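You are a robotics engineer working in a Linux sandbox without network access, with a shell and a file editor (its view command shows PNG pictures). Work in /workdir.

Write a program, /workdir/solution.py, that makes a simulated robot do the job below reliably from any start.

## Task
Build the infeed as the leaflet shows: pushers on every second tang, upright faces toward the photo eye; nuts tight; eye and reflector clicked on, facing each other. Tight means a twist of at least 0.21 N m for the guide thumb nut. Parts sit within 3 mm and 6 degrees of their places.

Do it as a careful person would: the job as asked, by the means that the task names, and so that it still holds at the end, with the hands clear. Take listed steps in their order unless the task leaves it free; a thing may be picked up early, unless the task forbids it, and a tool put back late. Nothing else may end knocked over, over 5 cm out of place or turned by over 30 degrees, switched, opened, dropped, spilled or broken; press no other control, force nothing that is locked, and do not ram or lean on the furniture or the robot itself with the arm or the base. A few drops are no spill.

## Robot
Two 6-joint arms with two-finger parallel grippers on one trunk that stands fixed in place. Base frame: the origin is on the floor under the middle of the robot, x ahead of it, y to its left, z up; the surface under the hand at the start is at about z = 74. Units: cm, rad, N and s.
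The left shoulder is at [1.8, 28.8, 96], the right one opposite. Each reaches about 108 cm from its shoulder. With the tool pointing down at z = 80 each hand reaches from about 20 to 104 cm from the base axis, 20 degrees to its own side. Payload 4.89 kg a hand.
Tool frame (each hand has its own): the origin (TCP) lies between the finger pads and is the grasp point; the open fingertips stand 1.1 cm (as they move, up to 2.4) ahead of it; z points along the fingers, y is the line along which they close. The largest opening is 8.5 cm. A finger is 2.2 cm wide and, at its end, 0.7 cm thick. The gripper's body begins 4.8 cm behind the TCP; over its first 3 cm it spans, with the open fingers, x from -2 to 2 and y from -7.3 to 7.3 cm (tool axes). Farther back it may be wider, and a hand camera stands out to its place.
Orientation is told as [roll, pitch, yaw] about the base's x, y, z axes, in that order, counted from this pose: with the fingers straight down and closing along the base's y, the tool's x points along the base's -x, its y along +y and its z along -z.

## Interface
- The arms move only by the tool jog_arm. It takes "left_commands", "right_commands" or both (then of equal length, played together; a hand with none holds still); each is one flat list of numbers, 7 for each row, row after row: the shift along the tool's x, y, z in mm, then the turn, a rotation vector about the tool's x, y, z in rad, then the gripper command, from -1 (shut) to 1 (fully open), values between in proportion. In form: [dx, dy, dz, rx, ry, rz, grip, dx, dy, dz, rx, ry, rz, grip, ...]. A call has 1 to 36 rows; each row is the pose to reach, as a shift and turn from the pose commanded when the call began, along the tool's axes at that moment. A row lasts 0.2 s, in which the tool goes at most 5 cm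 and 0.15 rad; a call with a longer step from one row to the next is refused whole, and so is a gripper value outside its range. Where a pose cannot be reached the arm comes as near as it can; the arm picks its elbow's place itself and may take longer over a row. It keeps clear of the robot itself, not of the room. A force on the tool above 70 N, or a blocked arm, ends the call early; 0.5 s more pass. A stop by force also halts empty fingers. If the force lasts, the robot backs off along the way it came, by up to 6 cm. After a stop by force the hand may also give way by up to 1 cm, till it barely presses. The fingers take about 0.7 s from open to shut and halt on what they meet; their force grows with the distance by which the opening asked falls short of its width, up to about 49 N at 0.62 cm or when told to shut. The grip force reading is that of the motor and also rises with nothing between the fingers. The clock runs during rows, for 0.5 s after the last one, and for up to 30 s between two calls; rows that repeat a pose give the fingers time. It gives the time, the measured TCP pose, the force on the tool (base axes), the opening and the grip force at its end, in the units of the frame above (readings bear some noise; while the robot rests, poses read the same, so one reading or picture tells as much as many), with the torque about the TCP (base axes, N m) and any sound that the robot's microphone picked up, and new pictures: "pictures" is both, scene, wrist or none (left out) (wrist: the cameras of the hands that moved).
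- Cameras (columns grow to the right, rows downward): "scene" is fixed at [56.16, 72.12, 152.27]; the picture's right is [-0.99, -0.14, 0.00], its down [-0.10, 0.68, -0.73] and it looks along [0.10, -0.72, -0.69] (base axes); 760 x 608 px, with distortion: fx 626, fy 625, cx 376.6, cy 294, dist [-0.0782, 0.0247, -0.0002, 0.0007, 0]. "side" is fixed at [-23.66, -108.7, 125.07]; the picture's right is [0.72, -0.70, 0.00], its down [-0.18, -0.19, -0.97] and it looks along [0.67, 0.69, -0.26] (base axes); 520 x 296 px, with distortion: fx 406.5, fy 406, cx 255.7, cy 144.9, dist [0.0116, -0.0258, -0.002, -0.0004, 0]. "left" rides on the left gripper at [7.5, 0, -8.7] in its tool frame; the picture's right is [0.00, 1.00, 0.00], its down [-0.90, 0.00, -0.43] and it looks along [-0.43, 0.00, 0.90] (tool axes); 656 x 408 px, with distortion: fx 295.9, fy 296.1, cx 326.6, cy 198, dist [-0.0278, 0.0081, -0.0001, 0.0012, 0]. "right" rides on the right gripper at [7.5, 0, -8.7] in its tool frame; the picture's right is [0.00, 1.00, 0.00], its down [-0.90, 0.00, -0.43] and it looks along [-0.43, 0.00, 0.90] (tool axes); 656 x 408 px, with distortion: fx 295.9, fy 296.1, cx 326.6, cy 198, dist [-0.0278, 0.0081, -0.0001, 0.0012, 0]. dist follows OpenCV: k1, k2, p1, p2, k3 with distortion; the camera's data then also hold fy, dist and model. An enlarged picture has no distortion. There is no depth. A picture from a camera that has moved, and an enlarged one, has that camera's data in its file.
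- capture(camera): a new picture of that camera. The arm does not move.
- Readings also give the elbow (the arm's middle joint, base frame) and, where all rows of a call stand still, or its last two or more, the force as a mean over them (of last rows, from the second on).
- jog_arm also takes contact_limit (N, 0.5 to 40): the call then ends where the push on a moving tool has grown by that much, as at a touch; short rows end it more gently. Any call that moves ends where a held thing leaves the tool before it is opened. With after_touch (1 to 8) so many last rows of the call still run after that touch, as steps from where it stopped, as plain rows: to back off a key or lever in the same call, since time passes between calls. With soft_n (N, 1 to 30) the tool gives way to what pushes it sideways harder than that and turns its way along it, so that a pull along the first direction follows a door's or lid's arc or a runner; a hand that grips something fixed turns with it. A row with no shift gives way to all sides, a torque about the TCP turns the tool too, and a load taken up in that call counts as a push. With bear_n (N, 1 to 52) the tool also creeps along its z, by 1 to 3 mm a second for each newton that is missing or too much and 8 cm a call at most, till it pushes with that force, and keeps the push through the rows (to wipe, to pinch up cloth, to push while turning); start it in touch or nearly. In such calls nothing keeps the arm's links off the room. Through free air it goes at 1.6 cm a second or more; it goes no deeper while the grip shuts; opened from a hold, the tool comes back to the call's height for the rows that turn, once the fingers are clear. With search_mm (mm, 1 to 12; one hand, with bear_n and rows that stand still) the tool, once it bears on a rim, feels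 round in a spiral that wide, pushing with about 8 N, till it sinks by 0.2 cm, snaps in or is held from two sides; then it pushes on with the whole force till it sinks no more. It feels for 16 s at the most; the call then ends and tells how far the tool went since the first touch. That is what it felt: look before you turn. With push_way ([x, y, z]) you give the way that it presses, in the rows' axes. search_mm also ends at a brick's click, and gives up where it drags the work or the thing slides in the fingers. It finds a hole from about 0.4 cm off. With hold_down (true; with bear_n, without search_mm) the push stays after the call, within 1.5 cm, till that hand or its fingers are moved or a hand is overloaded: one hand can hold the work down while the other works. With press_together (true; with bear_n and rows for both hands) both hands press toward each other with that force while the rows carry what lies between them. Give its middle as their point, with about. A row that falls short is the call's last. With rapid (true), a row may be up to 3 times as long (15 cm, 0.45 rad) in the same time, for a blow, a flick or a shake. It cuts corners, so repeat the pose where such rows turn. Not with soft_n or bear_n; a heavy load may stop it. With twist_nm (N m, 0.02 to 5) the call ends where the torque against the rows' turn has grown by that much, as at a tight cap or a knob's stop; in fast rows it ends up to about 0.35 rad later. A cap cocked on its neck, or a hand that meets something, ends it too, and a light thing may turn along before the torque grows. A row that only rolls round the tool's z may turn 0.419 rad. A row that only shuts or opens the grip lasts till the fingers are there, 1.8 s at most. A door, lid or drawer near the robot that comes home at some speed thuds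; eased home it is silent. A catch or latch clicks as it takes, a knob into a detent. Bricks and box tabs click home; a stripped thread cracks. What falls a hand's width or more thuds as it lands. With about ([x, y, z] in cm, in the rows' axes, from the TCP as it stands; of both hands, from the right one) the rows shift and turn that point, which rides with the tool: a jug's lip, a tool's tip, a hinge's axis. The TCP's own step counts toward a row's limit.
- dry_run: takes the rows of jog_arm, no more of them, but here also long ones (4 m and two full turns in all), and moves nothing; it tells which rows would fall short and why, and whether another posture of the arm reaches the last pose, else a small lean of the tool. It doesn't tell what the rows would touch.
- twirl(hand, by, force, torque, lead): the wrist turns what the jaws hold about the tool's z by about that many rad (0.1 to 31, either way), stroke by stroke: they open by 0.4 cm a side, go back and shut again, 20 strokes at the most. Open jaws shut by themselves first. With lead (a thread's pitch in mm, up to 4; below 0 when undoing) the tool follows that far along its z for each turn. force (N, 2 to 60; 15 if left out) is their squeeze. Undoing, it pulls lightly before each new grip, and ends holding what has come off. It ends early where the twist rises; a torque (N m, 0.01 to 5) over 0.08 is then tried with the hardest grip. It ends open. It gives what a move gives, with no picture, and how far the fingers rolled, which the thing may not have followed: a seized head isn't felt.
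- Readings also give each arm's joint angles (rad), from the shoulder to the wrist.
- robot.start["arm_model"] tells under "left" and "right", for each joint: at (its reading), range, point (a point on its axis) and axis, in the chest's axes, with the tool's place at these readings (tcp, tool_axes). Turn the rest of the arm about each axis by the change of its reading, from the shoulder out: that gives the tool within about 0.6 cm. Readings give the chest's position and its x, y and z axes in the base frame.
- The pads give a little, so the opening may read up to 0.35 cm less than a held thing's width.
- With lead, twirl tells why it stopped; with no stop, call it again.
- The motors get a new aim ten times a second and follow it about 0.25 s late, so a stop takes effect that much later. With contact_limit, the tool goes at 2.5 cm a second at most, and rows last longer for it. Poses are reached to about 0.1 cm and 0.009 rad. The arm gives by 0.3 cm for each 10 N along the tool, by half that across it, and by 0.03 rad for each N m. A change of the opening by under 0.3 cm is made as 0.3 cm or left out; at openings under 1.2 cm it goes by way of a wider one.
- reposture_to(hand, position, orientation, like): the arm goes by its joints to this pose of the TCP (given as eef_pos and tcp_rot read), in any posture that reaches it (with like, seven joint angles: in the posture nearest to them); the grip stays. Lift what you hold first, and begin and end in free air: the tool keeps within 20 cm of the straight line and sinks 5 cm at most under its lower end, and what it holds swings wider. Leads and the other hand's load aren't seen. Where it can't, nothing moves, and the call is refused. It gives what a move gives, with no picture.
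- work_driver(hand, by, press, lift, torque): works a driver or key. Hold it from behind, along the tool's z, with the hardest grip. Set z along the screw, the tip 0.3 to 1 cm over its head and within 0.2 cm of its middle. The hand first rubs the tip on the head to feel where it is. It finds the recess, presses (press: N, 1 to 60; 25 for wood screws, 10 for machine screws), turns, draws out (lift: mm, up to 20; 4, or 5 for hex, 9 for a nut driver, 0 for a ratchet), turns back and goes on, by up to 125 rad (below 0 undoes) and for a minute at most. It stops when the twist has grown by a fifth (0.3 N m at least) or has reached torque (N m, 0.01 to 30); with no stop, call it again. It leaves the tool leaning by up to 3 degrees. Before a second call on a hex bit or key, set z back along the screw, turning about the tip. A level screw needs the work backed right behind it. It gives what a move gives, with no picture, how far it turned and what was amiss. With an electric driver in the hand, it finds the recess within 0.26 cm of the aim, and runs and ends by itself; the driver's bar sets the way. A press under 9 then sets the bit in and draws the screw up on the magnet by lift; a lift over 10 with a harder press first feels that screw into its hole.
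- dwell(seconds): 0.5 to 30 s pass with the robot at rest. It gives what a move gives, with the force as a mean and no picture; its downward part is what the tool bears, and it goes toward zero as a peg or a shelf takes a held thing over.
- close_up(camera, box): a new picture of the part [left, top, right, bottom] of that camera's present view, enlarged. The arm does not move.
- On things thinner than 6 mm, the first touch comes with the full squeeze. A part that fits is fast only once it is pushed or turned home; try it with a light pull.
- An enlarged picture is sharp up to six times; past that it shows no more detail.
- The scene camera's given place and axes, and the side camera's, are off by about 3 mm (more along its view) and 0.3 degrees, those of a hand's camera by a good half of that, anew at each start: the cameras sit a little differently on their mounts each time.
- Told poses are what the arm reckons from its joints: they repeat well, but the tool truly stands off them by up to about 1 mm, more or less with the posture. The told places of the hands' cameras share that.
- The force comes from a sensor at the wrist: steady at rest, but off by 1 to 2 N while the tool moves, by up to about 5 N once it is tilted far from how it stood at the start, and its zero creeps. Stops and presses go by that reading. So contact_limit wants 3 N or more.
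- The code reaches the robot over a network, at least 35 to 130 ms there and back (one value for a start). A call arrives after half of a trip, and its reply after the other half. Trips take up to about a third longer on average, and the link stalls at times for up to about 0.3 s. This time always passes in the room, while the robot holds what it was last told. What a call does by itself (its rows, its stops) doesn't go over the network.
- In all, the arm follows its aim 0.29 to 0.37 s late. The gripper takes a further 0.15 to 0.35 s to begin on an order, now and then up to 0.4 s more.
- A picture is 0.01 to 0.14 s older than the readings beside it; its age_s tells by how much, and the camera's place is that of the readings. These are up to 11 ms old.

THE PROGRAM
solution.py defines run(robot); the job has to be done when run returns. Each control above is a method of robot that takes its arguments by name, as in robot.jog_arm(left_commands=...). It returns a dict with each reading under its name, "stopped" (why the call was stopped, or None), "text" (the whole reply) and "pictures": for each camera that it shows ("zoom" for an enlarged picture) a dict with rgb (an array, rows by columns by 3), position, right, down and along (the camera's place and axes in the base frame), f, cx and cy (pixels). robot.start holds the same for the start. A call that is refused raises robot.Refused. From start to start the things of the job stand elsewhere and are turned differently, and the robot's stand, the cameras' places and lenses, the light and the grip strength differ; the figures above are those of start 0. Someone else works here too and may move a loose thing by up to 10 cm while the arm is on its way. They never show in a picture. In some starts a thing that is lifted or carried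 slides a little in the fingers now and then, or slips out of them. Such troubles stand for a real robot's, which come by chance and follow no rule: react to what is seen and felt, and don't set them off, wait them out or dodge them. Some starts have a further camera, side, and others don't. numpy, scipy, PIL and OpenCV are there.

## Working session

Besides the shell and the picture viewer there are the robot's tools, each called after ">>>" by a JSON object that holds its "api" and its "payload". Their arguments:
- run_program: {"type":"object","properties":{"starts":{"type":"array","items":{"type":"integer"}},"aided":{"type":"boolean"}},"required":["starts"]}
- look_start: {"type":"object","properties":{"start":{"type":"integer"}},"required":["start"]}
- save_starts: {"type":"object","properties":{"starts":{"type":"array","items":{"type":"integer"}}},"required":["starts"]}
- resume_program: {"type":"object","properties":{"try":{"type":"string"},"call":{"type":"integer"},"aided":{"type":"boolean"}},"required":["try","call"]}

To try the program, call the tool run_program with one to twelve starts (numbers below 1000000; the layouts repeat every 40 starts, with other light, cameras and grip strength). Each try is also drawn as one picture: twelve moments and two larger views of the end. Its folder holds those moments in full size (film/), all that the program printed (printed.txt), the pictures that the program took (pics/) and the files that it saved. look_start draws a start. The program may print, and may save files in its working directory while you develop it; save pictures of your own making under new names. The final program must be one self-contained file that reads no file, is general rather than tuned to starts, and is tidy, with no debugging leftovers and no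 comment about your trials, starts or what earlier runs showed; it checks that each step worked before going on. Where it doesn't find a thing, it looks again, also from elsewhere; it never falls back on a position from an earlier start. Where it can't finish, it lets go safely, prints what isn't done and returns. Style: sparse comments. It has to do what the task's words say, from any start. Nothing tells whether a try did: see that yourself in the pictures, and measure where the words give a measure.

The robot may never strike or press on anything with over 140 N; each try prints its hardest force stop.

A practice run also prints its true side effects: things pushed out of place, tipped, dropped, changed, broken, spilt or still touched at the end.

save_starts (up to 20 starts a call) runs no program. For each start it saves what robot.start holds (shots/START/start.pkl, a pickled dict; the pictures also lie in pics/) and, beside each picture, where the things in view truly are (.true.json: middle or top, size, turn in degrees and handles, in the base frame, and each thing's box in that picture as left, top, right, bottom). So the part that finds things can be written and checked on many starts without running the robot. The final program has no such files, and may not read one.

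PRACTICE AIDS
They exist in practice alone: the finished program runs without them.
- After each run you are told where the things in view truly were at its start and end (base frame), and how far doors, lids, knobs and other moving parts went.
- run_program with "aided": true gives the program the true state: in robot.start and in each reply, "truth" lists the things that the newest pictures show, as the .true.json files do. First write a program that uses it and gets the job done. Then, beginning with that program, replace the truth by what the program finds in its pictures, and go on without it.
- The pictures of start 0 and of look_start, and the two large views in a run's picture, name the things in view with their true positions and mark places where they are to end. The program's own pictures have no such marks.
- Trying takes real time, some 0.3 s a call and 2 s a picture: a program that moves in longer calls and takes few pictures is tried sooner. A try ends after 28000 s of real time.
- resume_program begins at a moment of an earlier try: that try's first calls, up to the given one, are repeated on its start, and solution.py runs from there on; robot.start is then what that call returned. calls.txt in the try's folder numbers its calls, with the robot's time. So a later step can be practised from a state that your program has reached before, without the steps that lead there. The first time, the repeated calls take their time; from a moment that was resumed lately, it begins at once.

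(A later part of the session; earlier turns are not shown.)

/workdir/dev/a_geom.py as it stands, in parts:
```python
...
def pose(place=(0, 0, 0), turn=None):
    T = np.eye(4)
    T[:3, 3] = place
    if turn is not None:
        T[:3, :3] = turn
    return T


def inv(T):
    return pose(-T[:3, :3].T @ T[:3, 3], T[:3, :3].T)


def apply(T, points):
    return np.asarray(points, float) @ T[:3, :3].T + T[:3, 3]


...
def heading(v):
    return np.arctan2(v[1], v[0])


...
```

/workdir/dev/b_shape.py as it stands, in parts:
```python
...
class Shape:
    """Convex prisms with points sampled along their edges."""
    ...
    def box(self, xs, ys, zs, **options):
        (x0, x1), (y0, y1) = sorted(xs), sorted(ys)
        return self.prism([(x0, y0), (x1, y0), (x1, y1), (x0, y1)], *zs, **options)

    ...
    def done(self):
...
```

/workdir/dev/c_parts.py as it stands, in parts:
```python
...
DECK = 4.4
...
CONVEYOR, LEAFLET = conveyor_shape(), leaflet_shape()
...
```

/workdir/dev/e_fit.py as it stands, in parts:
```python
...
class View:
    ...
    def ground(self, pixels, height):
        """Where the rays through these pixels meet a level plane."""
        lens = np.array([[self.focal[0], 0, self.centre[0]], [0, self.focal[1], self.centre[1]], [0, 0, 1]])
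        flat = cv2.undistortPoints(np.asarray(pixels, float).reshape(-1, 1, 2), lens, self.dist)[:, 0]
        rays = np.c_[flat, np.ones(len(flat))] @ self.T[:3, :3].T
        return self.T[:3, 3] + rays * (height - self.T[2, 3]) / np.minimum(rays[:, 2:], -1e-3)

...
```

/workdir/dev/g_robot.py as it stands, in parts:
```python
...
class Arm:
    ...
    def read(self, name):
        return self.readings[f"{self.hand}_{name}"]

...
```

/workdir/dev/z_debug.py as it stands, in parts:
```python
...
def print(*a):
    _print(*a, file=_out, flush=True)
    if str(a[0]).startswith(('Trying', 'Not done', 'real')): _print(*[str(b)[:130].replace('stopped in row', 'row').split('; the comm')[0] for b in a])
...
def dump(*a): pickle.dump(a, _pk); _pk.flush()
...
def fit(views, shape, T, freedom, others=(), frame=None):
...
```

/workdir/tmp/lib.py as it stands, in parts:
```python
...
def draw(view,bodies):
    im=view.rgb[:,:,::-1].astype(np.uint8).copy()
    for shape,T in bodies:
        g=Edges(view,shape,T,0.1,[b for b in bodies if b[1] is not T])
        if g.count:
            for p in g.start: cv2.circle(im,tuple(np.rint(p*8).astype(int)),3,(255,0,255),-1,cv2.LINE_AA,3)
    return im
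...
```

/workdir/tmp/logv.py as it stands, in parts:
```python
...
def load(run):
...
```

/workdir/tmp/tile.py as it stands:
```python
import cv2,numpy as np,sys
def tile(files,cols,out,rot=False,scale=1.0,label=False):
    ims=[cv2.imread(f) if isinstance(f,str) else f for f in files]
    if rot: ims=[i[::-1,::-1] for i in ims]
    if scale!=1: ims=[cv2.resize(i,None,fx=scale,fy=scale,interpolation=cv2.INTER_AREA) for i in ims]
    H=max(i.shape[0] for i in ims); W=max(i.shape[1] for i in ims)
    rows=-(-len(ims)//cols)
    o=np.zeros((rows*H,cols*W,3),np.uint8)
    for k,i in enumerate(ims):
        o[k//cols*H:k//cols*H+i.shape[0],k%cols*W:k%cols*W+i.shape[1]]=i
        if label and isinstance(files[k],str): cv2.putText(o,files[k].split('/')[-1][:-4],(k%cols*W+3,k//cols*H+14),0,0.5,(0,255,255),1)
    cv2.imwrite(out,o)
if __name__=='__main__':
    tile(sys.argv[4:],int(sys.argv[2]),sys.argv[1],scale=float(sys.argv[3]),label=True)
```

```bash
cd /workdir && cat dev/y_inject.py dev/z_debug.py tmp/t17.py tmp/mv.py tmp/logv.py tmp/pr.sh tmp/tro.sh tmp/ev.sh tmp/stat.py tmp/leafchk.py; ls runs | tail -40
```

```text
# ================= dev-only: drops parts on purpose, on the move, to practise finding them
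_rng = np.random.default_rng(int(time.time()) + os.getpid())
LOG['drops'] = {}
_bring = Job.bring
def bring(self, move):
    kind, arm = move.part.kind, move.arm
    key = (kind, sum(p.kind is kind for p in self.scene.built))
    first = key not in LOG['drops']; LOG['drops'][key] = 1
    if not first or _rng.random() > {PUSHER: 0.6, NUT: 0.75}.get(kind, 0.9): return _bring(self, move)
    ask = arm.ask
    def dropping(control, **k):
        name = f"{arm.hand}_commands"
        if control == 'jog_arm' and 'contact_limit' not in k:
            rows = np.reshape(k[name], (-1, 7)); n = _rng.integers(min(2, len(rows) - 1), len(rows))
            rows[n:, 6] = (arm.gap + 1.0) / OPEN * 2 - 1; k[name] = list(map(float, rows[:n + 3].ravel()))
            arm.ask = ask; arm.call(control, None, **k); arm.move(hold=2)
            raise Trouble(f"INJECTED {kind.name} row {n} of {len(rows)}")
        return ask(control, **k)
    arm.ask = dropping
    try: _bring(self, move)
    finally: arm.ask = ask
Job.bring = bring
def screw_down(self, move, seat):
    move.arm.call("twirl", hand=move.arm.hand, by=4, force=20, torque=NUT_TORQUE, lead=THREAD_PITCH)
    self.let_go(move.arm, move.release)
    move.place.T = shifted(move.place.T, 0.8 * Z)
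Job.screw_down = screw_down
_p2 = print
def print(*a):
    if 'INJECTED' in str(a): _print(*a, file=_out, flush=True)
    else: _p2(*a)


# ================= dev-only hooks
import pickle, time, os, sys
cv2.setNumThreads(1)
np.set_printoptions(precision=2, suppress=True, linewidth=200)
_out = open('log.txt', 'w'); _print = print; _pk = open('log.pkl', 'wb')
def print(*a):
    _print(*a, file=_out, flush=True)
    if str(a[0]).startswith(('Trying', 'Not done', 'real')): _print(*[str(b)[:130].replace('stopped in row', 'row').split('; the comm')[0] for b in a])
LOG = {"views": 0, "n": 0}
def dump(*a): pickle.dump(a, _pk); _pk.flush()
def _name(s): return next((k.name for k in KIT if k.shape is s), 'conveyor' if s is CONVEYOR else 'leaflet')
_view = Arm.view
def view(self, *a, **k):
    v = _view(self, *a, **k); LOG['n'] += 1; v.id = LOG['views']; LOG['views'] += 1; v.gap = round(min(self.gap, OPEN), 1); v.hand = self.hand
    d = dict(v.__dict__); d['rgb'] = cv2.imencode('.png', d['rgb'].astype(np.uint8))[1]; d['blockers'] = [(v.gap, T) for _, T in v.blockers]
    dump('view', d); return v
Arm.view = view
_call = Arm.call
def call(self, control, aim=None, **k):
    r = _call(self, control, aim, **k); LOG['n'] += 1
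    extra = [l for l in r['text'].split('\n') if not l.startswith(('left_', 'right_', 'time_s', 'chest')) and l.strip() and 'joints allow' not in l]
    opts = {a: b for a, b in k.items() if not a.endswith('commands')}
    if r['stopped'] or control != 'jog_arm' or 'bear_n' in k or extra:
        print(f"   #{LOG['n']} {control} {opts} tcp {self.tool[:3, 3]} F {np.array(self.read('force'))} gap {self.gap} stopped={r['stopped']!r} {' | '.join(extra)[:420]}")
    return r
Arm.call = call
_grip = Arm.grip
def grip(self, o):
    _grip(self, o); print(f"   #{LOG['n']} grip {o:.1f} -> gap {self.gap} {self.read('finger_force')} F {np.array(self.read('force'))}")
Arm.grip = grip
_fit = fit
def fit(views, shape, T, freedom, others=(), frame=None):
    r = _fit(views, shape, T, freedom, others, frame)
    who = sys._getframe(1).f_code.co_name
    if who in ('settle', '<genexpr>'): who = sys._getframe(2).f_code.co_name
    if who not in ('observe', 'review', 'locate', 'reconsider', '<listcomp>', 'calibrate') and not who.startswith('find_'):
        F = pose(apply(T, shape.middle)) if frame is None else frame
        D = inv(F) @ r[0] @ inv(T) @ F
        print(f"     fit {who} {_name(shape)} v{[v.id for v in views]} d{D[:3, 3]} r{np.degrees(rotvec(D)).round(1)} s{r[1]:.2f} n{r[2]}")
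        dump('fit', (who, _name(shape), [v.id for v in views], T, r[0], r[1], frame, [(_name(s), U) for s, U in others]))
    return r
def _scene(s):
    P = lambda ps: [(p.kind.name, p.T, p.score) for p in ps]
    return dict(conveyor=s.conveyor, leaflet=s.leaflet, bench=s.bench, loose=P(s.loose), built=P(s.built))
def _state(job):
    return dict(_scene(job.scene), corr=[a.correction for a in job.arms], mount=[a.mount for a in job.arms], aim=[a.aim for a in job.arms], opening=[a.opening for a in job.arms], busy=[a in job.busy for a in job.arms])
_locate = Scene.locate
def locate(self, views, kind, pixels):
    before = list(self.loose); st = _scene(self); t = time.process_time()
    _locate(self, views, kind, pixels)
    new = [p for p in self.loose if p not in before]
    dump('locate', ([v.id for v in views], kind.name, pixels, st, [p.T for p in new]))
    print(f"   #{LOG['n']} LOCATE {kind.name} v{[v.id for v in views]} {time.process_time() - t:.0f}s", *[f"{p.middle} down {-p.T[2, :3]} s{p.score:.2f}" for p in new])
Scene.locate = locate
_search = Job.search
def search(self, kind):
    dump('state', LOG['n'], _state(self)); print(f"   #{LOG['n']} SEARCH {kind.name} from view {LOG['views']}"); _search(self, kind)
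Job.search = search
_next = Job.next_move
def next_move(self, kind):
    dump('state', LOG['n'], _state(self)); t = time.process_time(); m = _next(self, kind)
    if not m: print(f"#{LOG['n']} NOPLAN {kind.name} {time.process_time() - t:.0f}s", *[f"{p.middle} down {-p.T[2, :3]}" for p in self.scene.loose if p.kind is kind])
    return m
Job.next_move = next_move
_carry = Job.carry_out
def carry_out(self, m):
    lean = lambda T: int(round(np.degrees(np.arccos(min(-T[2, 2], 1)))))
    print(f"#{LOG['n']} t{time.time() - LOG['t0']:.0f} MOVE {m.part.kind.name} {m.arm.hand} {m.part.middle} s{m.part.score:.2f} -> {m.place.T[:3, 3]} {'final' if m.place.final else 'staging'} w{m.width} open{m.opening:.1f} lean {lean(m.pick.tools[m.index])},{lean(m.place.tools[m.index])} slide {m.slide} cost {m.cost:.1f}")
    return _carry(self, m)
Job.carry_out = carry_out
_run = run
def run(robot):
    LOG['t0'] = time.time()
    try:
        _run(robot)
        robot.capture(camera='scene')
    finally:
        import resource
        print('real time', round(time.time() - LOG['t0']), 'cpu', round(time.process_time()), 'MB', resource.getrusage(0).ru_maxrss // 1024)
_recover = Job.recover
def recover(self, move):
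    print(f"   #{LOG['n']} RECOVER tcp {move.arm.tool[:3, 3]} conveyor {self.scene.conveyor[:3, 3]}")
    return _recover(self, move)
Job.recover = recover
__name__='m'
exec(open('/workdir/tmp/logv.py').read())
run='019_start60'
vs,L=load(run); st=L['states'][264]; j=job_of(run,st); s=j.scene
print(j.arms[0].kin.link,j.arms[0].kin.length,[(w,np.sum(GRASPS[GUIDE].widths==w)) for w in set(GRASPS[GUIDE].widths)])
s.loose.append(Part(GUIDE,[l for l in L['locates'] if l[0][0]==97][0][4][0],1.0))
t=time.time(); m=j.next_move(GUIDE); print(time.time()-t)
print(m.arm.hand,m.part.middle,m.place.T,m.overturns,m.opening,m.slide,m.grasp)
for a in (TIP_HIGH,TIP_LOW): T=m.tipped(*a); print(T,'down',-(T@inv(m.grasp))[2,:3],m.arm.kin.solve(T))
m.part.T=m.place.T
t=time.time(); m=j.next_move(GUIDE); print(time.time()-t)
print(m.arm.hand,m.part.middle,m.place.T,m.overturns,m.opening,m.slide,m.grasp)
for a in (TIP_HIGH,TIP_LOW): T=m.tipped(*a); print(T,'down',-(T@inv(m.grasp))[2,:3],m.arm.kin.solve(T))
# usage: mv.py cols scale run:id[r] ...
import sys; A=sys.argv[1:]; __name__='m'
exec(open('/workdir/tmp/logv.py').read())
ims=[]; cache={}
for a in A[2:]:
    run,a=a.split(':'); run=run if 'start' in run else run.replace('_','_start')
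    if run not in cache: cache={run:load(run)}
    vs,L=cache[run]; raw=a.endswith('r'); i=int(a.rstrip('r')); fs={}
    for f in L['fits']:
        if i in f[2] and (f[1] not in fs or f[5]>fs[f[1]][5]+0.04): fs[f[1]]=f
    bodies=[(SH[n],f[4]) for n,f in fs.items()]+[(SH[l[1]],T) for l in L['locates'] if i in l[0] for T in l[4]]
    im=draw(vs[i],[] if raw else bodies); cv2.putText(im,f'{run[-2:]}:{i}',(3,18),0,0.6,(0,255,255),2); ims.append(im)
tile(ims,int(A[0]),'/workdir/tmp/a.png',scale=float(A[1]))
exec(open('/workdir/tmp/lib.py').read())
SH={k.name:k.shape for k in KIT}; SH['conveyor']=CONVEYOR; SH['leaflet']=LEAFLET; KN={k.name:k for k in KIT}
class Views:
    def __init__(s): s.d=[]; s.corr={}
    def __len__(s): return len(s.d)
    def __getitem__(s,i):
        d=dict(s.d[i]); d['rgb']=cv2.imdecode(d['rgb'],1); return unpack(d,s.corr.get(d['hand']))
def load(run):
    f=open(f'/workdir/runs/{run}/log.pkl','rb'); vs=Views(); L={'fits':[],'states':{},'locates':[]}
    while True:
        try: r=pickle.load(f)
        except Exception: break
        if isinstance(r,dict): vs.d=r['views']; L.update(r)
        elif r[0]=='view': vs.d.append(r[1])
        elif r[0]=='fit': L['fits'].append(r[1])
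        elif r[0]=='locate': L['locates'].append(r[1])
        else: L['states'][r[1]]=r[2]
    if L['states']: vs.corr=dict(zip(HANDS,next(iter(L['states'].values()))['corr']))
    return vs,L
def scene_of(st):
    s=Scene(); s.conveyor,s.leaflet,s.bench=st['conveyor'],st['leaflet'],st['bench']
    s.loose=[Part(KN[n],T,c) for n,T,c in st['loose']]; s.built=[Part(KN[n],T,c) for n,T,c in st['built']]; return s
class Fake:
    Refused=KeyError
    def __init__(s,run): s.start=pickle.load(open(f"/workdir/shots/{int(run.split('start')[1])%40}/start.pkl",'rb'))
def job_of(run,st):
    j=Job(Fake(run)); j.scene=scene_of(st); return j
if __name__=='__main__':
    vs,L=load(sys.argv[1]); ims=[]
    cols=int(sys.argv[2]); scale=float(sys.argv[3])
    for a in sys.argv[4:]:
        raw=a.endswith('r'); i=int(a.rstrip('r'))
        fs={}
        for f in L['fits']:
            if i in f[2] and (f[1] not in fs or f[5]>fs[f[1]][5]+0.04): fs[f[1]]=f
        bodies=[(SH[n],f[4]) for n,f in fs.items()]+[(SH[l[1]],T) for l in L['locates'] if i in l[0] for T in l[4]]
        im=draw(vs[i],[] if raw else bodies)
        cv2.putText(im,str(i),(3,18),0,0.6,(0,255,255),2); ims.append(im)
    tile(ims,cols,'/workdir/tmp/a.png',scale=scale)
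#!/bin/bash
# compact print of a run's log
sed -E -e 's/(left|right) joints allow a turn about the tool.s z of: \[[^]]*\]//' -e 's/stopped=.stopped in row ([0-9]+) \((left|right) hand\): the force on the tool changed by as much as was asked.*/TOUCH row \1/' -e "s/'push_way': \[[^]]*\]//" -e 's/([0-9]\.[0-9]{2})[0-9]{4,}/\1/g' /workdir/runs/$1/log.txt
#!/bin/bash
# moves that had a trouble, in full
/workdir/tmp/pr.sh $1 | awk '/MOVE/{if(t)printf "%s",b; b="";t=0} {b=b $0 "\n"} /Trying|Not done|Trace/{t=1} END{if(t)printf "%s",b}' | sed -E 's/; the commanded pose.*//; s/ slide \[0. 0. 0.\]//; s/ +/ /g' | grep -v "twirl\|^LEFT\|TORQUE" | cut -c1-${2:-190}
#!/bin/bash
# events of a run, one line each
/workdir/tmp/pr.sh $1 | grep -E "MOVE|Trying|Not done|LOCATE|NOPLAN|SEARCH" | sed -E 's/; the commanded pose.*//; s/ slide \[0. 0. 0.\]//; s/ t[0-9]+ MOVE/ MOVE/; s/ +/ /g; s/ -> \[[^]]*\]//; s/ open[0-9.]+//; s/Trying again: /  ! /; s/\[ /[/g' | cut -c1-150
import re,sys,glob,collections,numpy as np,os
d=collections.defaultdict(list)
for pat in sys.argv[1:]:
  for r in glob.glob(f'/workdir/runs/{pat}'):
    f=r+'/log.txt' if os.path.exists(r+'/log.txt') else r+'/printed.txt'
    prev=None
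    for l in open(f):
        m=re.match(r'\s+fit (\w+) (.*?) v(\[.*?\]) d\[(.*?)\] r\[(.*?)\] s([\d.]+) n(\d+)',l)
        if m:
            key=(m[1],m[2]); 
            if prev==(key,m[3]): key=(m[1]+'2',m[2])
            prev=((m[1],m[2]),m[3]); d[key].append(float(m[6]))
for k,v in sorted(d.items()):
    v=np.sort(v); print(k,len(v),'low',v[:7],'med',np.median(v).round(2))
import sys; A=sys.argv[1:]; __name__='m'
exec(open('/workdir/tmp/logv.py').read())
for d in sorted(sum((glob.glob(f'/workdir/runs/{a}') for a in A),[])):
    run=os.path.basename(d); ps=sorted(glob.glob(d+'/pics/*_scene.png'))
    if len(ps)<2: continue
    vs,L=load(run); st=next(iter(L['states'].values()))
    pic=json.load(open(ps[0][:-3]+'json')); a,b=(cv2.imread(p,0) for p in (ps[0],ps[-1])); pic['rgb']=cv2.imread(ps[0]); v=View(pic)
    m=np.zeros_like(a); cv2.fillConvexPoly(m,cv2.convexHull(v.project(apply(st['leaflet'],LEAFLET.solids[0])).astype(np.int32)),255); m=cv2.erode(m,np.ones((7,7)))
    p=cv2.goodFeaturesToTrack(a,150,0.02,4,mask=m); q,ok,err=cv2.calcOpticalFlowPyrLK(a,b,p,None,winSize=(11,11),maxLevel=2)
    s=np.linalg.norm(q-p,axis=2)[:,0]; print(run,'n',len(s),'shift px 25/50%%: %.2f %.2f'%tuple(np.percentile(s,[25,50])))
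012_start7
012_start8
012_start9
013_start0
014_start40
014_start42
014_start45
014_start53
015_start50
015_start52
015_start57
015_start65
016_start43
016_start44
016_start54
016_start55
017_start46
017_start48
017_start49
017_start51
017_start59
017_start69
018_start63
018_start75
018_start76
018_start77
018_start78
018_start99
019_start41
019_start47
019_start56
019_start58
019_start60
019_start67
020_start47
020_start60
020_start61
020_start62
020_start64
020_start66
```

View /workdir/runs/020_start60/film.png

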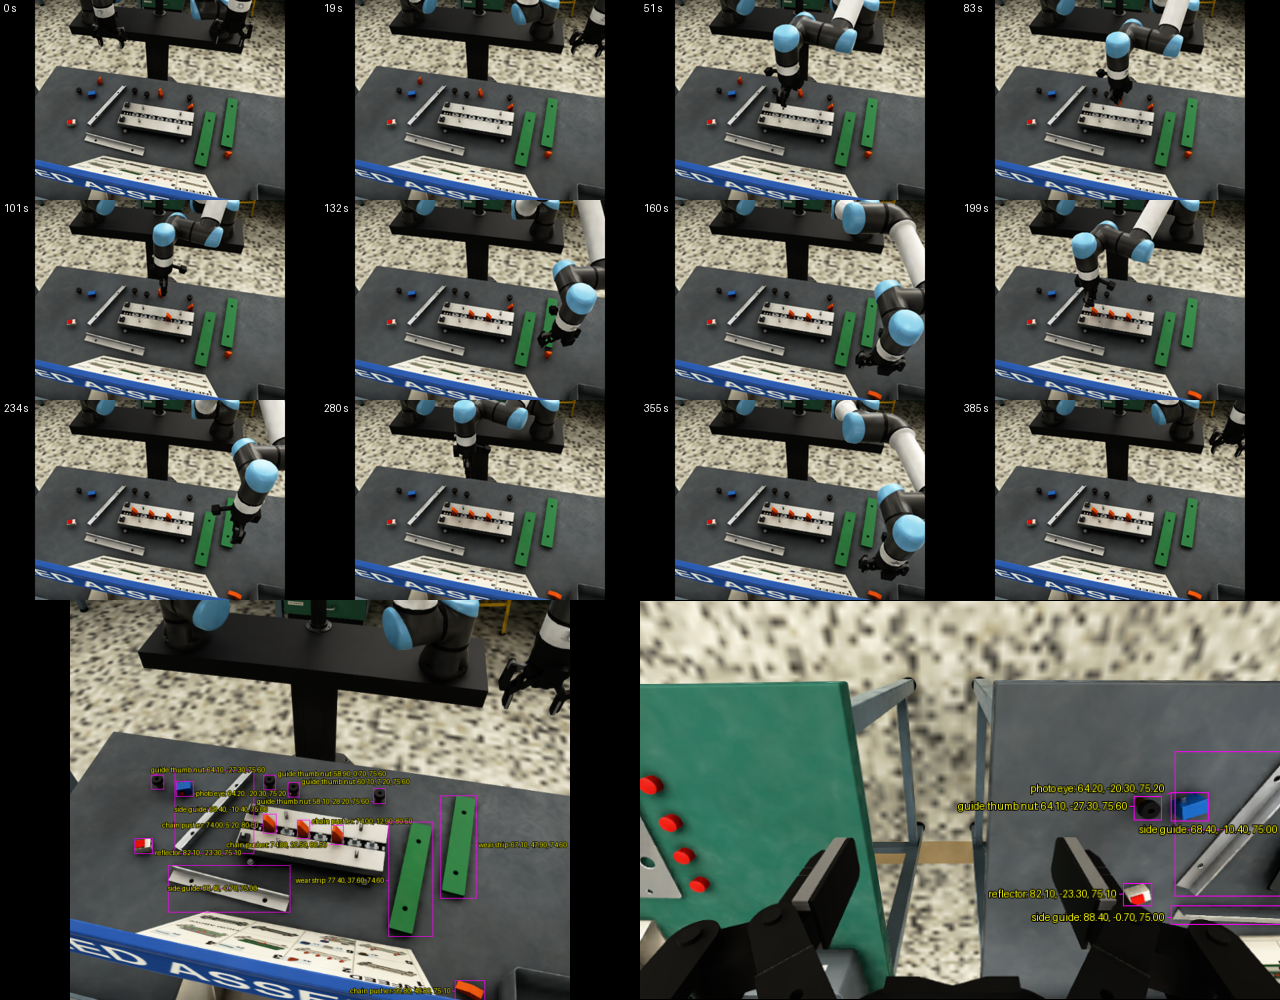

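```bash
cd /workdir && tmp/ev.sh 020_start60; cat shots/20/pics/*scene.true.json 2>/dev/null | head -c 1500; ls shots/20 shots/20/pics; cat tmp/lib.py
```

```text
#33 MOVE pusher left [55.61 -19.5 76.28] s1.14 final w1.6 lean 0,0 cost 0.0
#54 MOVE pusher left [58.18 13.98 76.28] s1.00 final w1.6 lean 0,0 cost 0.0
#74 MOVE pusher left [84.19 47.1 76.28] s1.15 final w1.6 lean 0,0 cost 0.0
  ! the left arm was stopped on its way: stopped in row 7 (left hand): the held thing left the tool
 #86 SEARCH pusher from view 37
 #94 LOCATE pusher v[37, 38, 39, 40] 2s [99.81 49.95 75.08] down [1. -0. -0.] s1.04
#94 MOVE pusher left [64.22 29.23 76.28] s1.15 final w1.6 lean 0,0 cost 0.0
#115 NOPLAN pusher 1s [99.81 49.95 75.08] down [1. -0. -0.]
 #115 SEARCH pusher from view 49
 #126 LOCATE pusher v[50, 51, 52, 53] 4s
 #161 LOCATE pusher v[63, 64, 65, 66] 3s
#169 NOPLAN pusher 0s
 #169 SEARCH pusher from view 70
 #178 LOCATE pusher v[70, 71, 72, 73] 4s [99.8 49.94 75.13] down [1. -0.01 0.01] s1.12
#178 NOPLAN pusher 1s [99.8 49.94 75.13] down [1. -0.01 0.01]
 #178 SEARCH pusher from view 74
 #189 LOCATE pusher v[75, 76, 77, 78] 4s [99.88 50.15 74.94] down [-0.84 0. 0.53] s0.88
#189 NOPLAN pusher 0s [99.88 50.15 74.94] down [-0.84 0. 0.53]
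 #189 SEARCH pusher from view 79
 #198 LOCATE pusher v[79, 80, 81, 82] 1s [99.83 49.96 75.08] down [1. -0. -0.] s1.14
Not done: a pusher could not be brought to its place. Still to fit: 1 x pusher, 2 x wear strip, 2 x side guide, 4 x thumb nut, 1 x photo eye, 1 x refl
{"time_s": 0.0, "things": [{"name": "chain pusher", "centre": [84.2, 46.8, 76.3], "size": [2.2, 1.6, 4.6], "yaw": 23.0, "tilt": 0, "foot_top_z": [74.0, 78.6], "box": [362, 156, 371, 177]}, {"name": "chain pusher", "centre": [64.2, 29.1, 76.3], "size": [2.2, 1.6, 4.6], "yaw": 102.0, "tilt": 0, "foot_top_z": [74.0, 78.6], "box": [337, 241, 350, 262]}, {"name": "chain pusher", "centre": [58.2, 13.9, 76.3], "size": [2.2, 1.6, 4.6], "yaw": -139.0, "tilt": 0, "foot_top_z": [74.0, 78.6], "box": [359, 309, 370, 324]}, {"name": "chain pusher", "centre": [55.7, -19.4, 76.3], "size": [2.2, 1.6, 4.6], "yaw": 83.0, "tilt": 0, "foot_top_z": [74.0, 78.6], "box": [459, 438, 475, 460]}, {"name": "wear strip", "centre": [77.4, 37.6, 74.6], "size": [27.0, 4.8, 1.2], "yaw": -6.0, "tilt": 0, "foot_top_z": [74.0, 75.2], "box": [313, 177, 420, 238]}, {"name": "side guide", "centre": [88.4, -0.7, 75.0], "size": [27.0, 3.0, 2.1], "yaw": 86.0, "tilt": 0, "foot_top_z": [74.0, 76.1], "box": [472, 245, 515, 286]}, {"name": "wear strip", "centre": [67.1, 47.9, 74.6], "size": [27.0, 4.8, 1.2], "yaw": -6.0, "tilt": 0, "foot_top_z": [74.0, 75.2], "box": [252, 172, 360, 233]}, {"name": "side guide", "centre": [68.4, -10.4, 75.0], "size": [27.0, 3.0, 2.1], "yaw": -20.0, "tilt": 0, "foot_top_z": [74.0, 76.1], "box": [414, 361, 511, 404]}, {"name": "guide thumb nut", "centre": [58.1, 28.2, 75.6], "size": [2.8, 2.8, 3.2], "yaw": 57.0, "tilt": 0, "foot_top_z": [74.0, 77.2], "box": [317, 261, 330, 278]}, {"name": "shots/20:
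pics
start.pkl

shots/20/pics:
000_left.json
000_left.png
000_left.true.json
000_right.json
000_right.png
000_right.true.json
000_scene.json
000_scene.png
000_scene.true.json
000_side.json
000_side.png
000_side.true.json
import glob,pickle,sys,time,json,os
sys.path.insert(0,'/workdir/tmp')
exec(''.join(open(f).read() for f in sorted(glob.glob('/workdir/dev/[a-i]_*.py'))))
from tile import tile
np.set_printoptions(precision=2,suppress=True,linewidth=170)
def draw(view,bodies):
    im=view.rgb[:,:,::-1].astype(np.uint8).copy()
    for shape,T in bodies:
        g=Edges(view,shape,T,0.1,[b for b in bodies if b[1] is not T])
        if g.count:
            for p in g.start: cv2.circle(im,tuple(np.rint(p*8).astype(int)),3,(255,0,255),-1,cv2.LINE_AA,3)
    return im
NAMES={'chain pusher':PUSHER,'wear strip':STRIP,'side guide':GUIDE,'guide thumb nut':NUT,'photo eye':EYE,'reflector':REFLECTOR}
def compare(scene,things):
    out=[]; used=set()
    for t in things:
        k=NAMES.get(t['name'])
        if not k: continue
        c=[p for p in scene.loose if p.kind is k and np.linalg.norm(p.middle[:2]-t['centre'][:2])<1.5]
        if not c: out.append(f"MISS {k.name} {t['centre'][:2]}"); continue
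        p=c[0]; used.add(id(p)); e=np.linalg.norm(p.middle-t['centre'])
        ax=p.T[:3,0] if k not in (EYE,REFLECTOR) else (p.T[:3,0] if k is EYE else p.T[:3,1])
        a=np.degrees(heading(ax))-t['yaw']+(90 if k is EYE else 0)
        m={PUSHER:360,GUIDE:360,STRIP:180,NUT:1e-9}.get(k,180); a=(a+m/2)%m-m/2
        if e>0.7 or abs(a)>10 or (k not in(EYE,REFLECTOR) and p.T[2,2]<.99): out.append(f"BAD {k.name} {t['centre'][:2]} e{e:.1f} a{a:.0f} s{p.score:.2f} up{p.T[2,2]:.1f}")
    out+=[f'EXTRA {p.kind.name} {p.middle[:2].round(0)} s{p.score:.2f}' for p in scene.loose if id(p) not in used]
    return out
def unpack(d,corr=None):
    v=View.__new__(View); v.__dict__.update(d); v.rgb=d['rgb'].astype(np.float32)
    v.blockers=[(gripper_shape(8.5,False),T) if isinstance(T,np.ndarray) else (gripper_shape(T[0],False),T[1]) for T in d['blockers']]
    if corr is not None: v.T=v.told@corr
    return v
def survey(st,run='009'):
    d=pickle.load(open(f'/workdir/runs/{run}_start{st}/data.pkl','rb'))
    views=[unpack(p,d['cal'][h][1]) for h in HANDS for p in d['survey'][h]]
    near=[unpack(l[0],d['cal'][h][1]) for h in HANDS for l in d['cal'][h][0]]
    return views,near,d['cal']['left'][2]
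```

```bash
cd /workdir && python tmp/logv.py 020_start60 2 1 37r 79r 80r 81r; python - <<'E'
import json,glob
names=set()
for f in glob.glob('/workdir/shots/*/pics/*.true.json'):
    for t in json.load(open(f))['things']: names.add(t['name'])
print(names)
E
tmp/pr.sh 020_start60 | sed -n '/#74 /,/#94 t/p' | cut -c1-260
```

```text
{'wear strip', 'guide thumb nut', 'chain pusher', 'photo eye', 'side guide', 'leaflet', 'infeed kit box', 'reflector'}
#74 t116 MOVE pusher left [84.19 47.1  76.28] s1.15 -> [74.04  5.34 78.18] final w1.6 open3.2 lean 0,0 slide [0. 0. 0.] cost 0.0
     fit inspect pusher v[34, 35] d[ 0.04 -0.09  0.  ] r[0.  0.  0.6] s0.84 n210
     fit take pusher v[36] d[ 0.06 -0.03  0.  ] r[ 0.   0.  -0.4] s0.87 n95
   #81 grip 0.0 -> gap 1.6 46.3 F [ 0.3 -0.1  0.8]
   #83 jog_arm {} tcp [82.27 38.8  89.56] F [0.7 0.8 0.2] gap 0.0 stopped='stopped in row 7 (left hand): the held thing left the tool; the commanded pose is now the measured one' heard: thud | stopped in row 7 (left hand): the held thing left the tool; the com
Trying again: the left arm was stopped on its way: stopped in row 7 (left hand): the held thing left the tool; the commanded pose is now the measured one
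   #83 RECOVER tcp [82.27 38.8  89.56] conveyor [74.02 16.77 78.4 ]
   #85 grip 0.6 -> gap 0.6 0.0 F [0.2 0.5 0.3]
   #86 SEARCH pusher from view 37
   #94 LOCATE pusher v[37, 38, 39, 40] 2s [99.81 49.95 75.08] down [ 1. -0. -0.] s1.04
#94 t142 MOVE pusher left [64.22 29.23 76.28] s1.15 -> [74.04  5.34 78.18] final w1.6 open3.2 lean 0,0 slide [0. 0. 0.] cost 0.0
```

View /workdir/tmp/a.png

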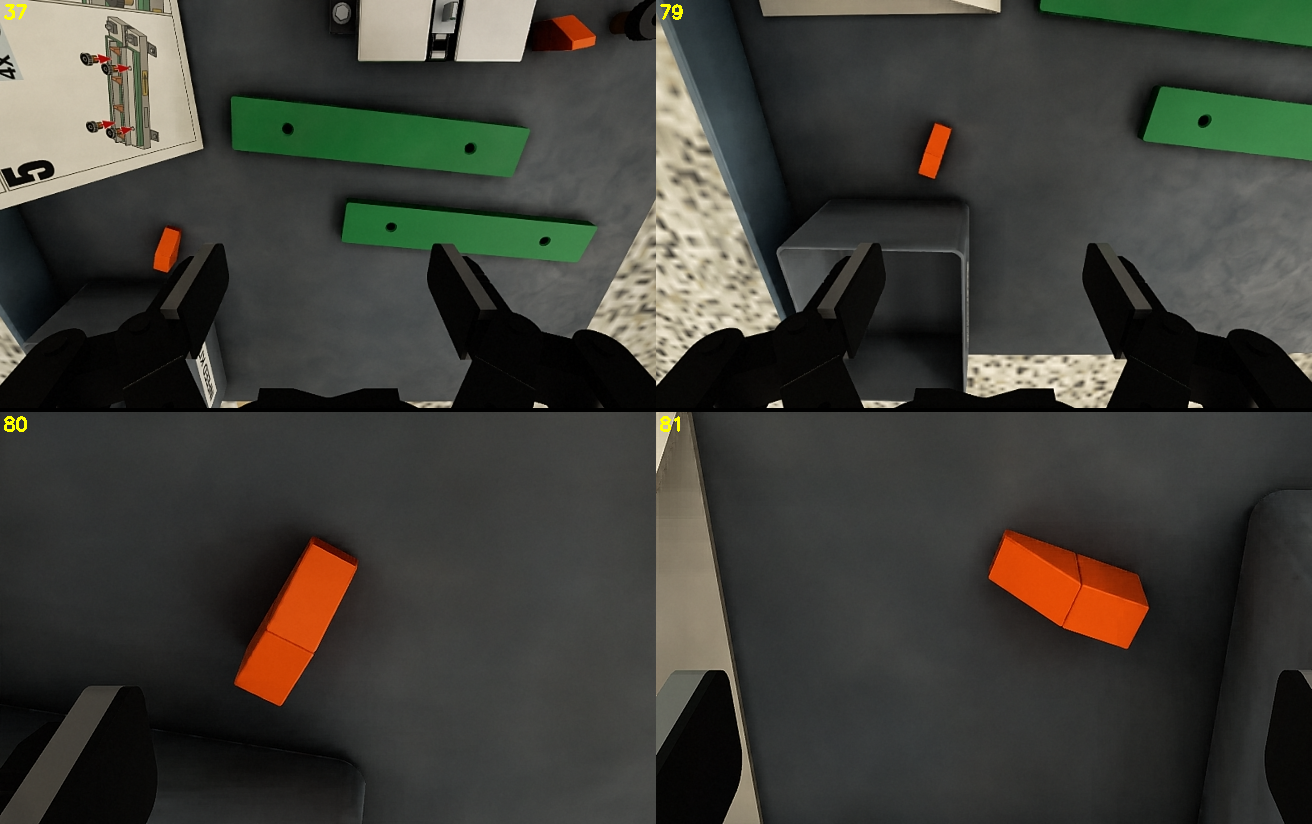

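```bash
cd /workdir && python - <<'E'
import json,glob,numpy as np,pickle,os
__name__='m'
exec(open('/workdir/tmp/logv.py').read())
conv={}
for d in sorted(glob.glob('/workdir/runs/01[0-9]_*')+glob.glob('/workdir/runs/02*')):
    n=int(d.split('start')[1])%40
    if n in conv or not os.path.exists(d+'/log.pkl'): continue
    try:
        vs,L=load(os.path.basename(d)); conv[n]=next(iter(L['states'].values()))['conveyor']
    except Exception as e: pass
for n in range(40):
    f=f'/workdir/runs/009_start{n}/data.pkl'
    if n not in conv and os.path.exists(f):
        conv[n]=pickle.load(open(f,'rb'))['cal']['left'][2]
pickle.dump(conv,open('/workdir/tmp/conv.pkl','wb'))
for n in range(40):
    for f in glob.glob(f'/workdir/shots/{n}/pics/*.true.json'):
        t=[t for t in json.load(open(f))['things'] if t['name']=='infeed kit box']
        if t:
            t=t[0]; print(n,t['centre'],t['size'],t['yaw'], apply(inv(conv[n]),t['centre']).round(1) if n in conv else None, np.degrees(heading(conv[n][:,0])).round(1) if n in conv else None); break
E
```

```text
14 [104.5, 45.2, 78.5] [20.0, 15.0, 9.0] -91.0 [-48.5  30.5   0.1] -90.0
```

```bash
cd /workdir && grep -rl "infeed kit box" runs shots --include=* 2>/dev/null | head -20; python - <<'E'
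__name__='m'
exec(open('/workdir/tmp/logv.py').read())
conv=pickle.load(open('/workdir/tmp/conv.pkl','rb'))
print({k:(v[:3,3].round(1).tolist(), round(np.degrees(heading(v[:,0])),1)) for k,v in sorted(conv.items())})
vs,L=load('020_start60')
C=next(iter(L['states'].values()))['conveyor']
v=vs[79]
for px,z in (((830-656,201),74),((968-656,204),74),((778-656,248),83),((968-656,252),83)):
    p=v.ground([px],z)[0]; print(p,apply(inv(C),p))
print(apply(inv(C),[99.8,49.9,75]))
E
```

```text
shots/14/pics/000_side.true.json
shots/14/pics/000_scene.true.json
shots/14/pics/000_right.true.json
shots/14/pics/000_left.true.json
{0: ([74.0, -3.3, 78.4], np.float64(-90.0)), 1: ([78.9, 1.7, 78.4], np.float64(-89.8)), 2: ([84.0, 6.7, 78.4], np.float64(-90.0)), 3: ([74.0, 6.7, 78.4], np.float64(-90.0)), 4: ([74.0, -3.3, 78.4], np.float64(-89.9)), 5: ([79.0, -8.3, 78.4], np.float64(-90.2)), 6: ([74.0, 16.7, 78.4], np.float64(-90.1)), 7: ([79.0, 1.7, 78.4], np.float64(-89.8)), 8: ([74.0, 6.7, 78.4], np.float64(-89.9)), 9: ([79.0, 1.7, 78.4], np.float64(-89.9)), 10: ([83.9, 1.6, 78.4], np.float64(-90.1)), 11: ([79.0, 6.7, 78.4], np.float64(-90.0)), 12: ([84.0, 11.6, 78.4], np.float64(-90.1)), 13: ([74.0, 6.6, 78.4], np.float64(-90.0)), 14: ([74.0, -3.3, 78.4], np.float64(-90.0)), 15: ([74.0, -3.3, 78.4], np.float64(-89.8)), 16: ([79.0, 1.7, 78.4], np.float64(-90.0)), 17: ([79.0, 6.6, 78.4], np.float64(-89.9)), 18: ([79.0, 16.7, 78.4], np.float64(-89.9)), 19: ([79.0, 11.6, 78.4], np.float64(-90.0)), 20: ([74.0, 16.8, 78.4], np.float64(-89.9)), 21: ([74.0, 11.7, 78.4], np.float64(-90.1)), 22: ([74.0, 11.7, 78.4], np.float64(-89.9)), 23: ([84.0, 11.6, 78.4], np.float64(-90.1)), 24: ([74.1, -3.4, 78.4], np.float64(-90.0)), 25: ([89.0, 1.7, 78.4], np.float64(-90.0)), 26: ([79.0, 16.7, 78.4], np.float64(-89.8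)), 27: ([79.0, 21.6, 78.4], np.float64(-89.9)), 29: ([74.0, -3.2, 78.4], np.float64(-90.1)), 32: ([79.1, 11.8, 78.4], np.float64(-90.1)), 35: ([74.0, 6.6, 78.4], np.float64(-90.1)), 36: ([74.0, 16.6, 78.4], np.float64(-89.9)), 37: ([79.0, -8.3, 78.4], np.float64(-89.8)), 38: ([79.0, 16.7, 78.4], np.float64(-90.0))}
[111.55  55.78  74.  ] [-38.96  37.58  -4.4 ]
[96.91 56.12 74.  ] [-39.31  22.95  -4.4 ]
[111.38  55.46  83.  ] [-38.63  37.41   4.6 ]
[96.49 55.74 83.  ] [-38.94  22.53   4.6 ]
[-33.09  25.83  -3.4 ]
```

```bash
cd /workdir && cat > tmp/t18.py <<'E'
__name__='m'
exec(open('/workdir/tmp/logv.py').read())
BIN=Shape(0.5).box((-10,10),(-7.5,7.5),(0,9)).done()
ims=[]; seen=set()
for d in sorted(glob.glob('/workdir/runs/01[2-9]_*')+glob.glob('/workdir/runs/02*')):
    n=int(d.split('start')[1])%40; run=os.path.basename(d)
    if n in seen or not os.path.exists(d+'/log.pkl'): continue
    try: vs,L=load(run); st=next(iter(L['states'].values()))
    except Exception: continue
    seen.add(n); C=st['conveyor']
    views=[vs[i] for i in range(6)]
    T,s,c=fit(views,BIN,C@pose((-48.7,30.3,-DECK)),(4,4,0,0,0,0.15),[(LEAFLET,st['leaflet'])])
    U=inv(C)@T; LF=inv(C)@st['leaflet']
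    print(run,n,U[:2,3],np.degrees(heading(U[:,0])).round(1),round(s,2),c,'leaflet',LF[:2,3],np.degrees(heading(LF[:,0])).round(1))
    if len(ims)<12: ims.append(draw(views[0],[(BIN,T)]))
tile(ims,3,'/workdir/tmp/a.png',scale=0.66)
E
python tmp/t18.py
```

```text
012_start1 1 [-48.53  30.91] -1.4 0.62 243 leaflet [-6.23 25.91] 5.0
012_start10 10 [-48.49  30.57] -1.2 0.5 200 leaflet [-1.73 28.64] -0.3
012_start16 16 [-48.54  30.72] -1.3 0.61 246 leaflet [-4.29 25.24] -10.0
012_start2 2 [-48.59  30.33] -1.5 0.51 138 leaflet [10.02 23.94] -4.6
012_start27 27 [-48.61  30.84] -1.9 0.75 73 leaflet [-2.  26.7] -0.2
012_start7 7 [-48.45  31.01] -1.6 0.58 266 leaflet [ 3.19 26.49] -1.0
014_start40 0 [-48.32  30.67] -1.0 0.49 268 leaflet [-6.32 28.04] -7.8
014_start45 5 [-48.84  30.77] -1.2 0.57 244 leaflet [ 3.14 28.58] 3.6
014_start53 13 [-48.67  30.67] -1.0 0.63 187 leaflet [-7.88 21.75] 5.5
015_start52 12 [-48.95  30.63] -1.3 0.55 107 leaflet [-1.05 28.02] 3.9
015_start57 17 [-48.59  30.86] -1.0 0.69 185 leaflet [-6.98 26.35] -10.7
015_start65 25 [-49.25  30.72] 4.4 0.42 141 leaflet [-0.23 25.25] 1.6
016_start43 3 [-48.56  30.78] -1.1 0.58 215 leaflet [-1.6  27.98] -2.8
016_start44 4 [-48.57  30.87] -1.3 0.67 275 leaflet [ 7.48 28.5 ] 0.1
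016_start54 14 [-48.24  30.78] -1.4 0.62 271 leaflet [-5.67 23.02] -1.1
016_start55 15 [-48.59  30.9 ] -1.5 0.65 269 leaflet [ 6.9  24.85] 7.6
017_start46 6 [-48.9   30.79] -1.3 0.76 107 leaflet [-4.8  25.51] 9.3
017_start48 8 [-48.59  30.79] -1.3 0.68 187 leaflet [-2.99 25.74] 12.9
017_start49 9 [-48.65  30.87] -1.2 0.56 248 leaflet [ 0.99 28.32] -5.3
017_start51 11 [-48.68  30.72] -0.7 0.65 168 leaflet [-7.6  22.83] 3.9
017_start59 19 [-48.96  30.76] -1.3 0.65 127 leaflet [-2.88 28.83] -5.4
017_start69 29 [-48.6  30.6] -1.0 0.64 279 leaflet [-6.18 29.18] 3.3
018_start63 23 [-48.88  30.82] -1.6 0.49 101 leaflet [ 2.76 30.16] 2.2
018_start75 35 [-48.68  30.67] -1.0 0.66 176 leaflet [-8.68 28.22] 0.9
018_start76 36 [-48.83  30.72] -1.1 0.84 106 leaflet [ 3.83 26.84] 8.1
018_start77 37 [-48.23  30.83] -1.5 0.55 255 leaflet [ 2.42 28.75] 8.1
018_start78 38 [-49.04  30.73] -1.1 0.65 95 leaflet [ 3.41 22.63] 0.3
019_start58 18 [-48.8   30.83] -1.1 0.81 94 leaflet [-6.31 26.45] -0.7
019_start60 20 [-48.97  30.78] -1.2 0.88 106 leaflet [-1.11 29.56] 0.0
020_start61 21 [-48.93  30.68] -1.2 0.66 140 leaflet [10.62 26.78] 1.5
020_start62 22 [-48.97  30.72] -1.2 0.82 140 leaflet [ 6.65 25.45] -3.5
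020_start64 24 [-48.5   30.69] -1.1 0.6 277 leaflet [ 1.54 28.81] 6.4
020_start66 26 [-48.77  30.95] -1.0 0.7 96 leaflet [ 9.69 26.51] -5.9
```

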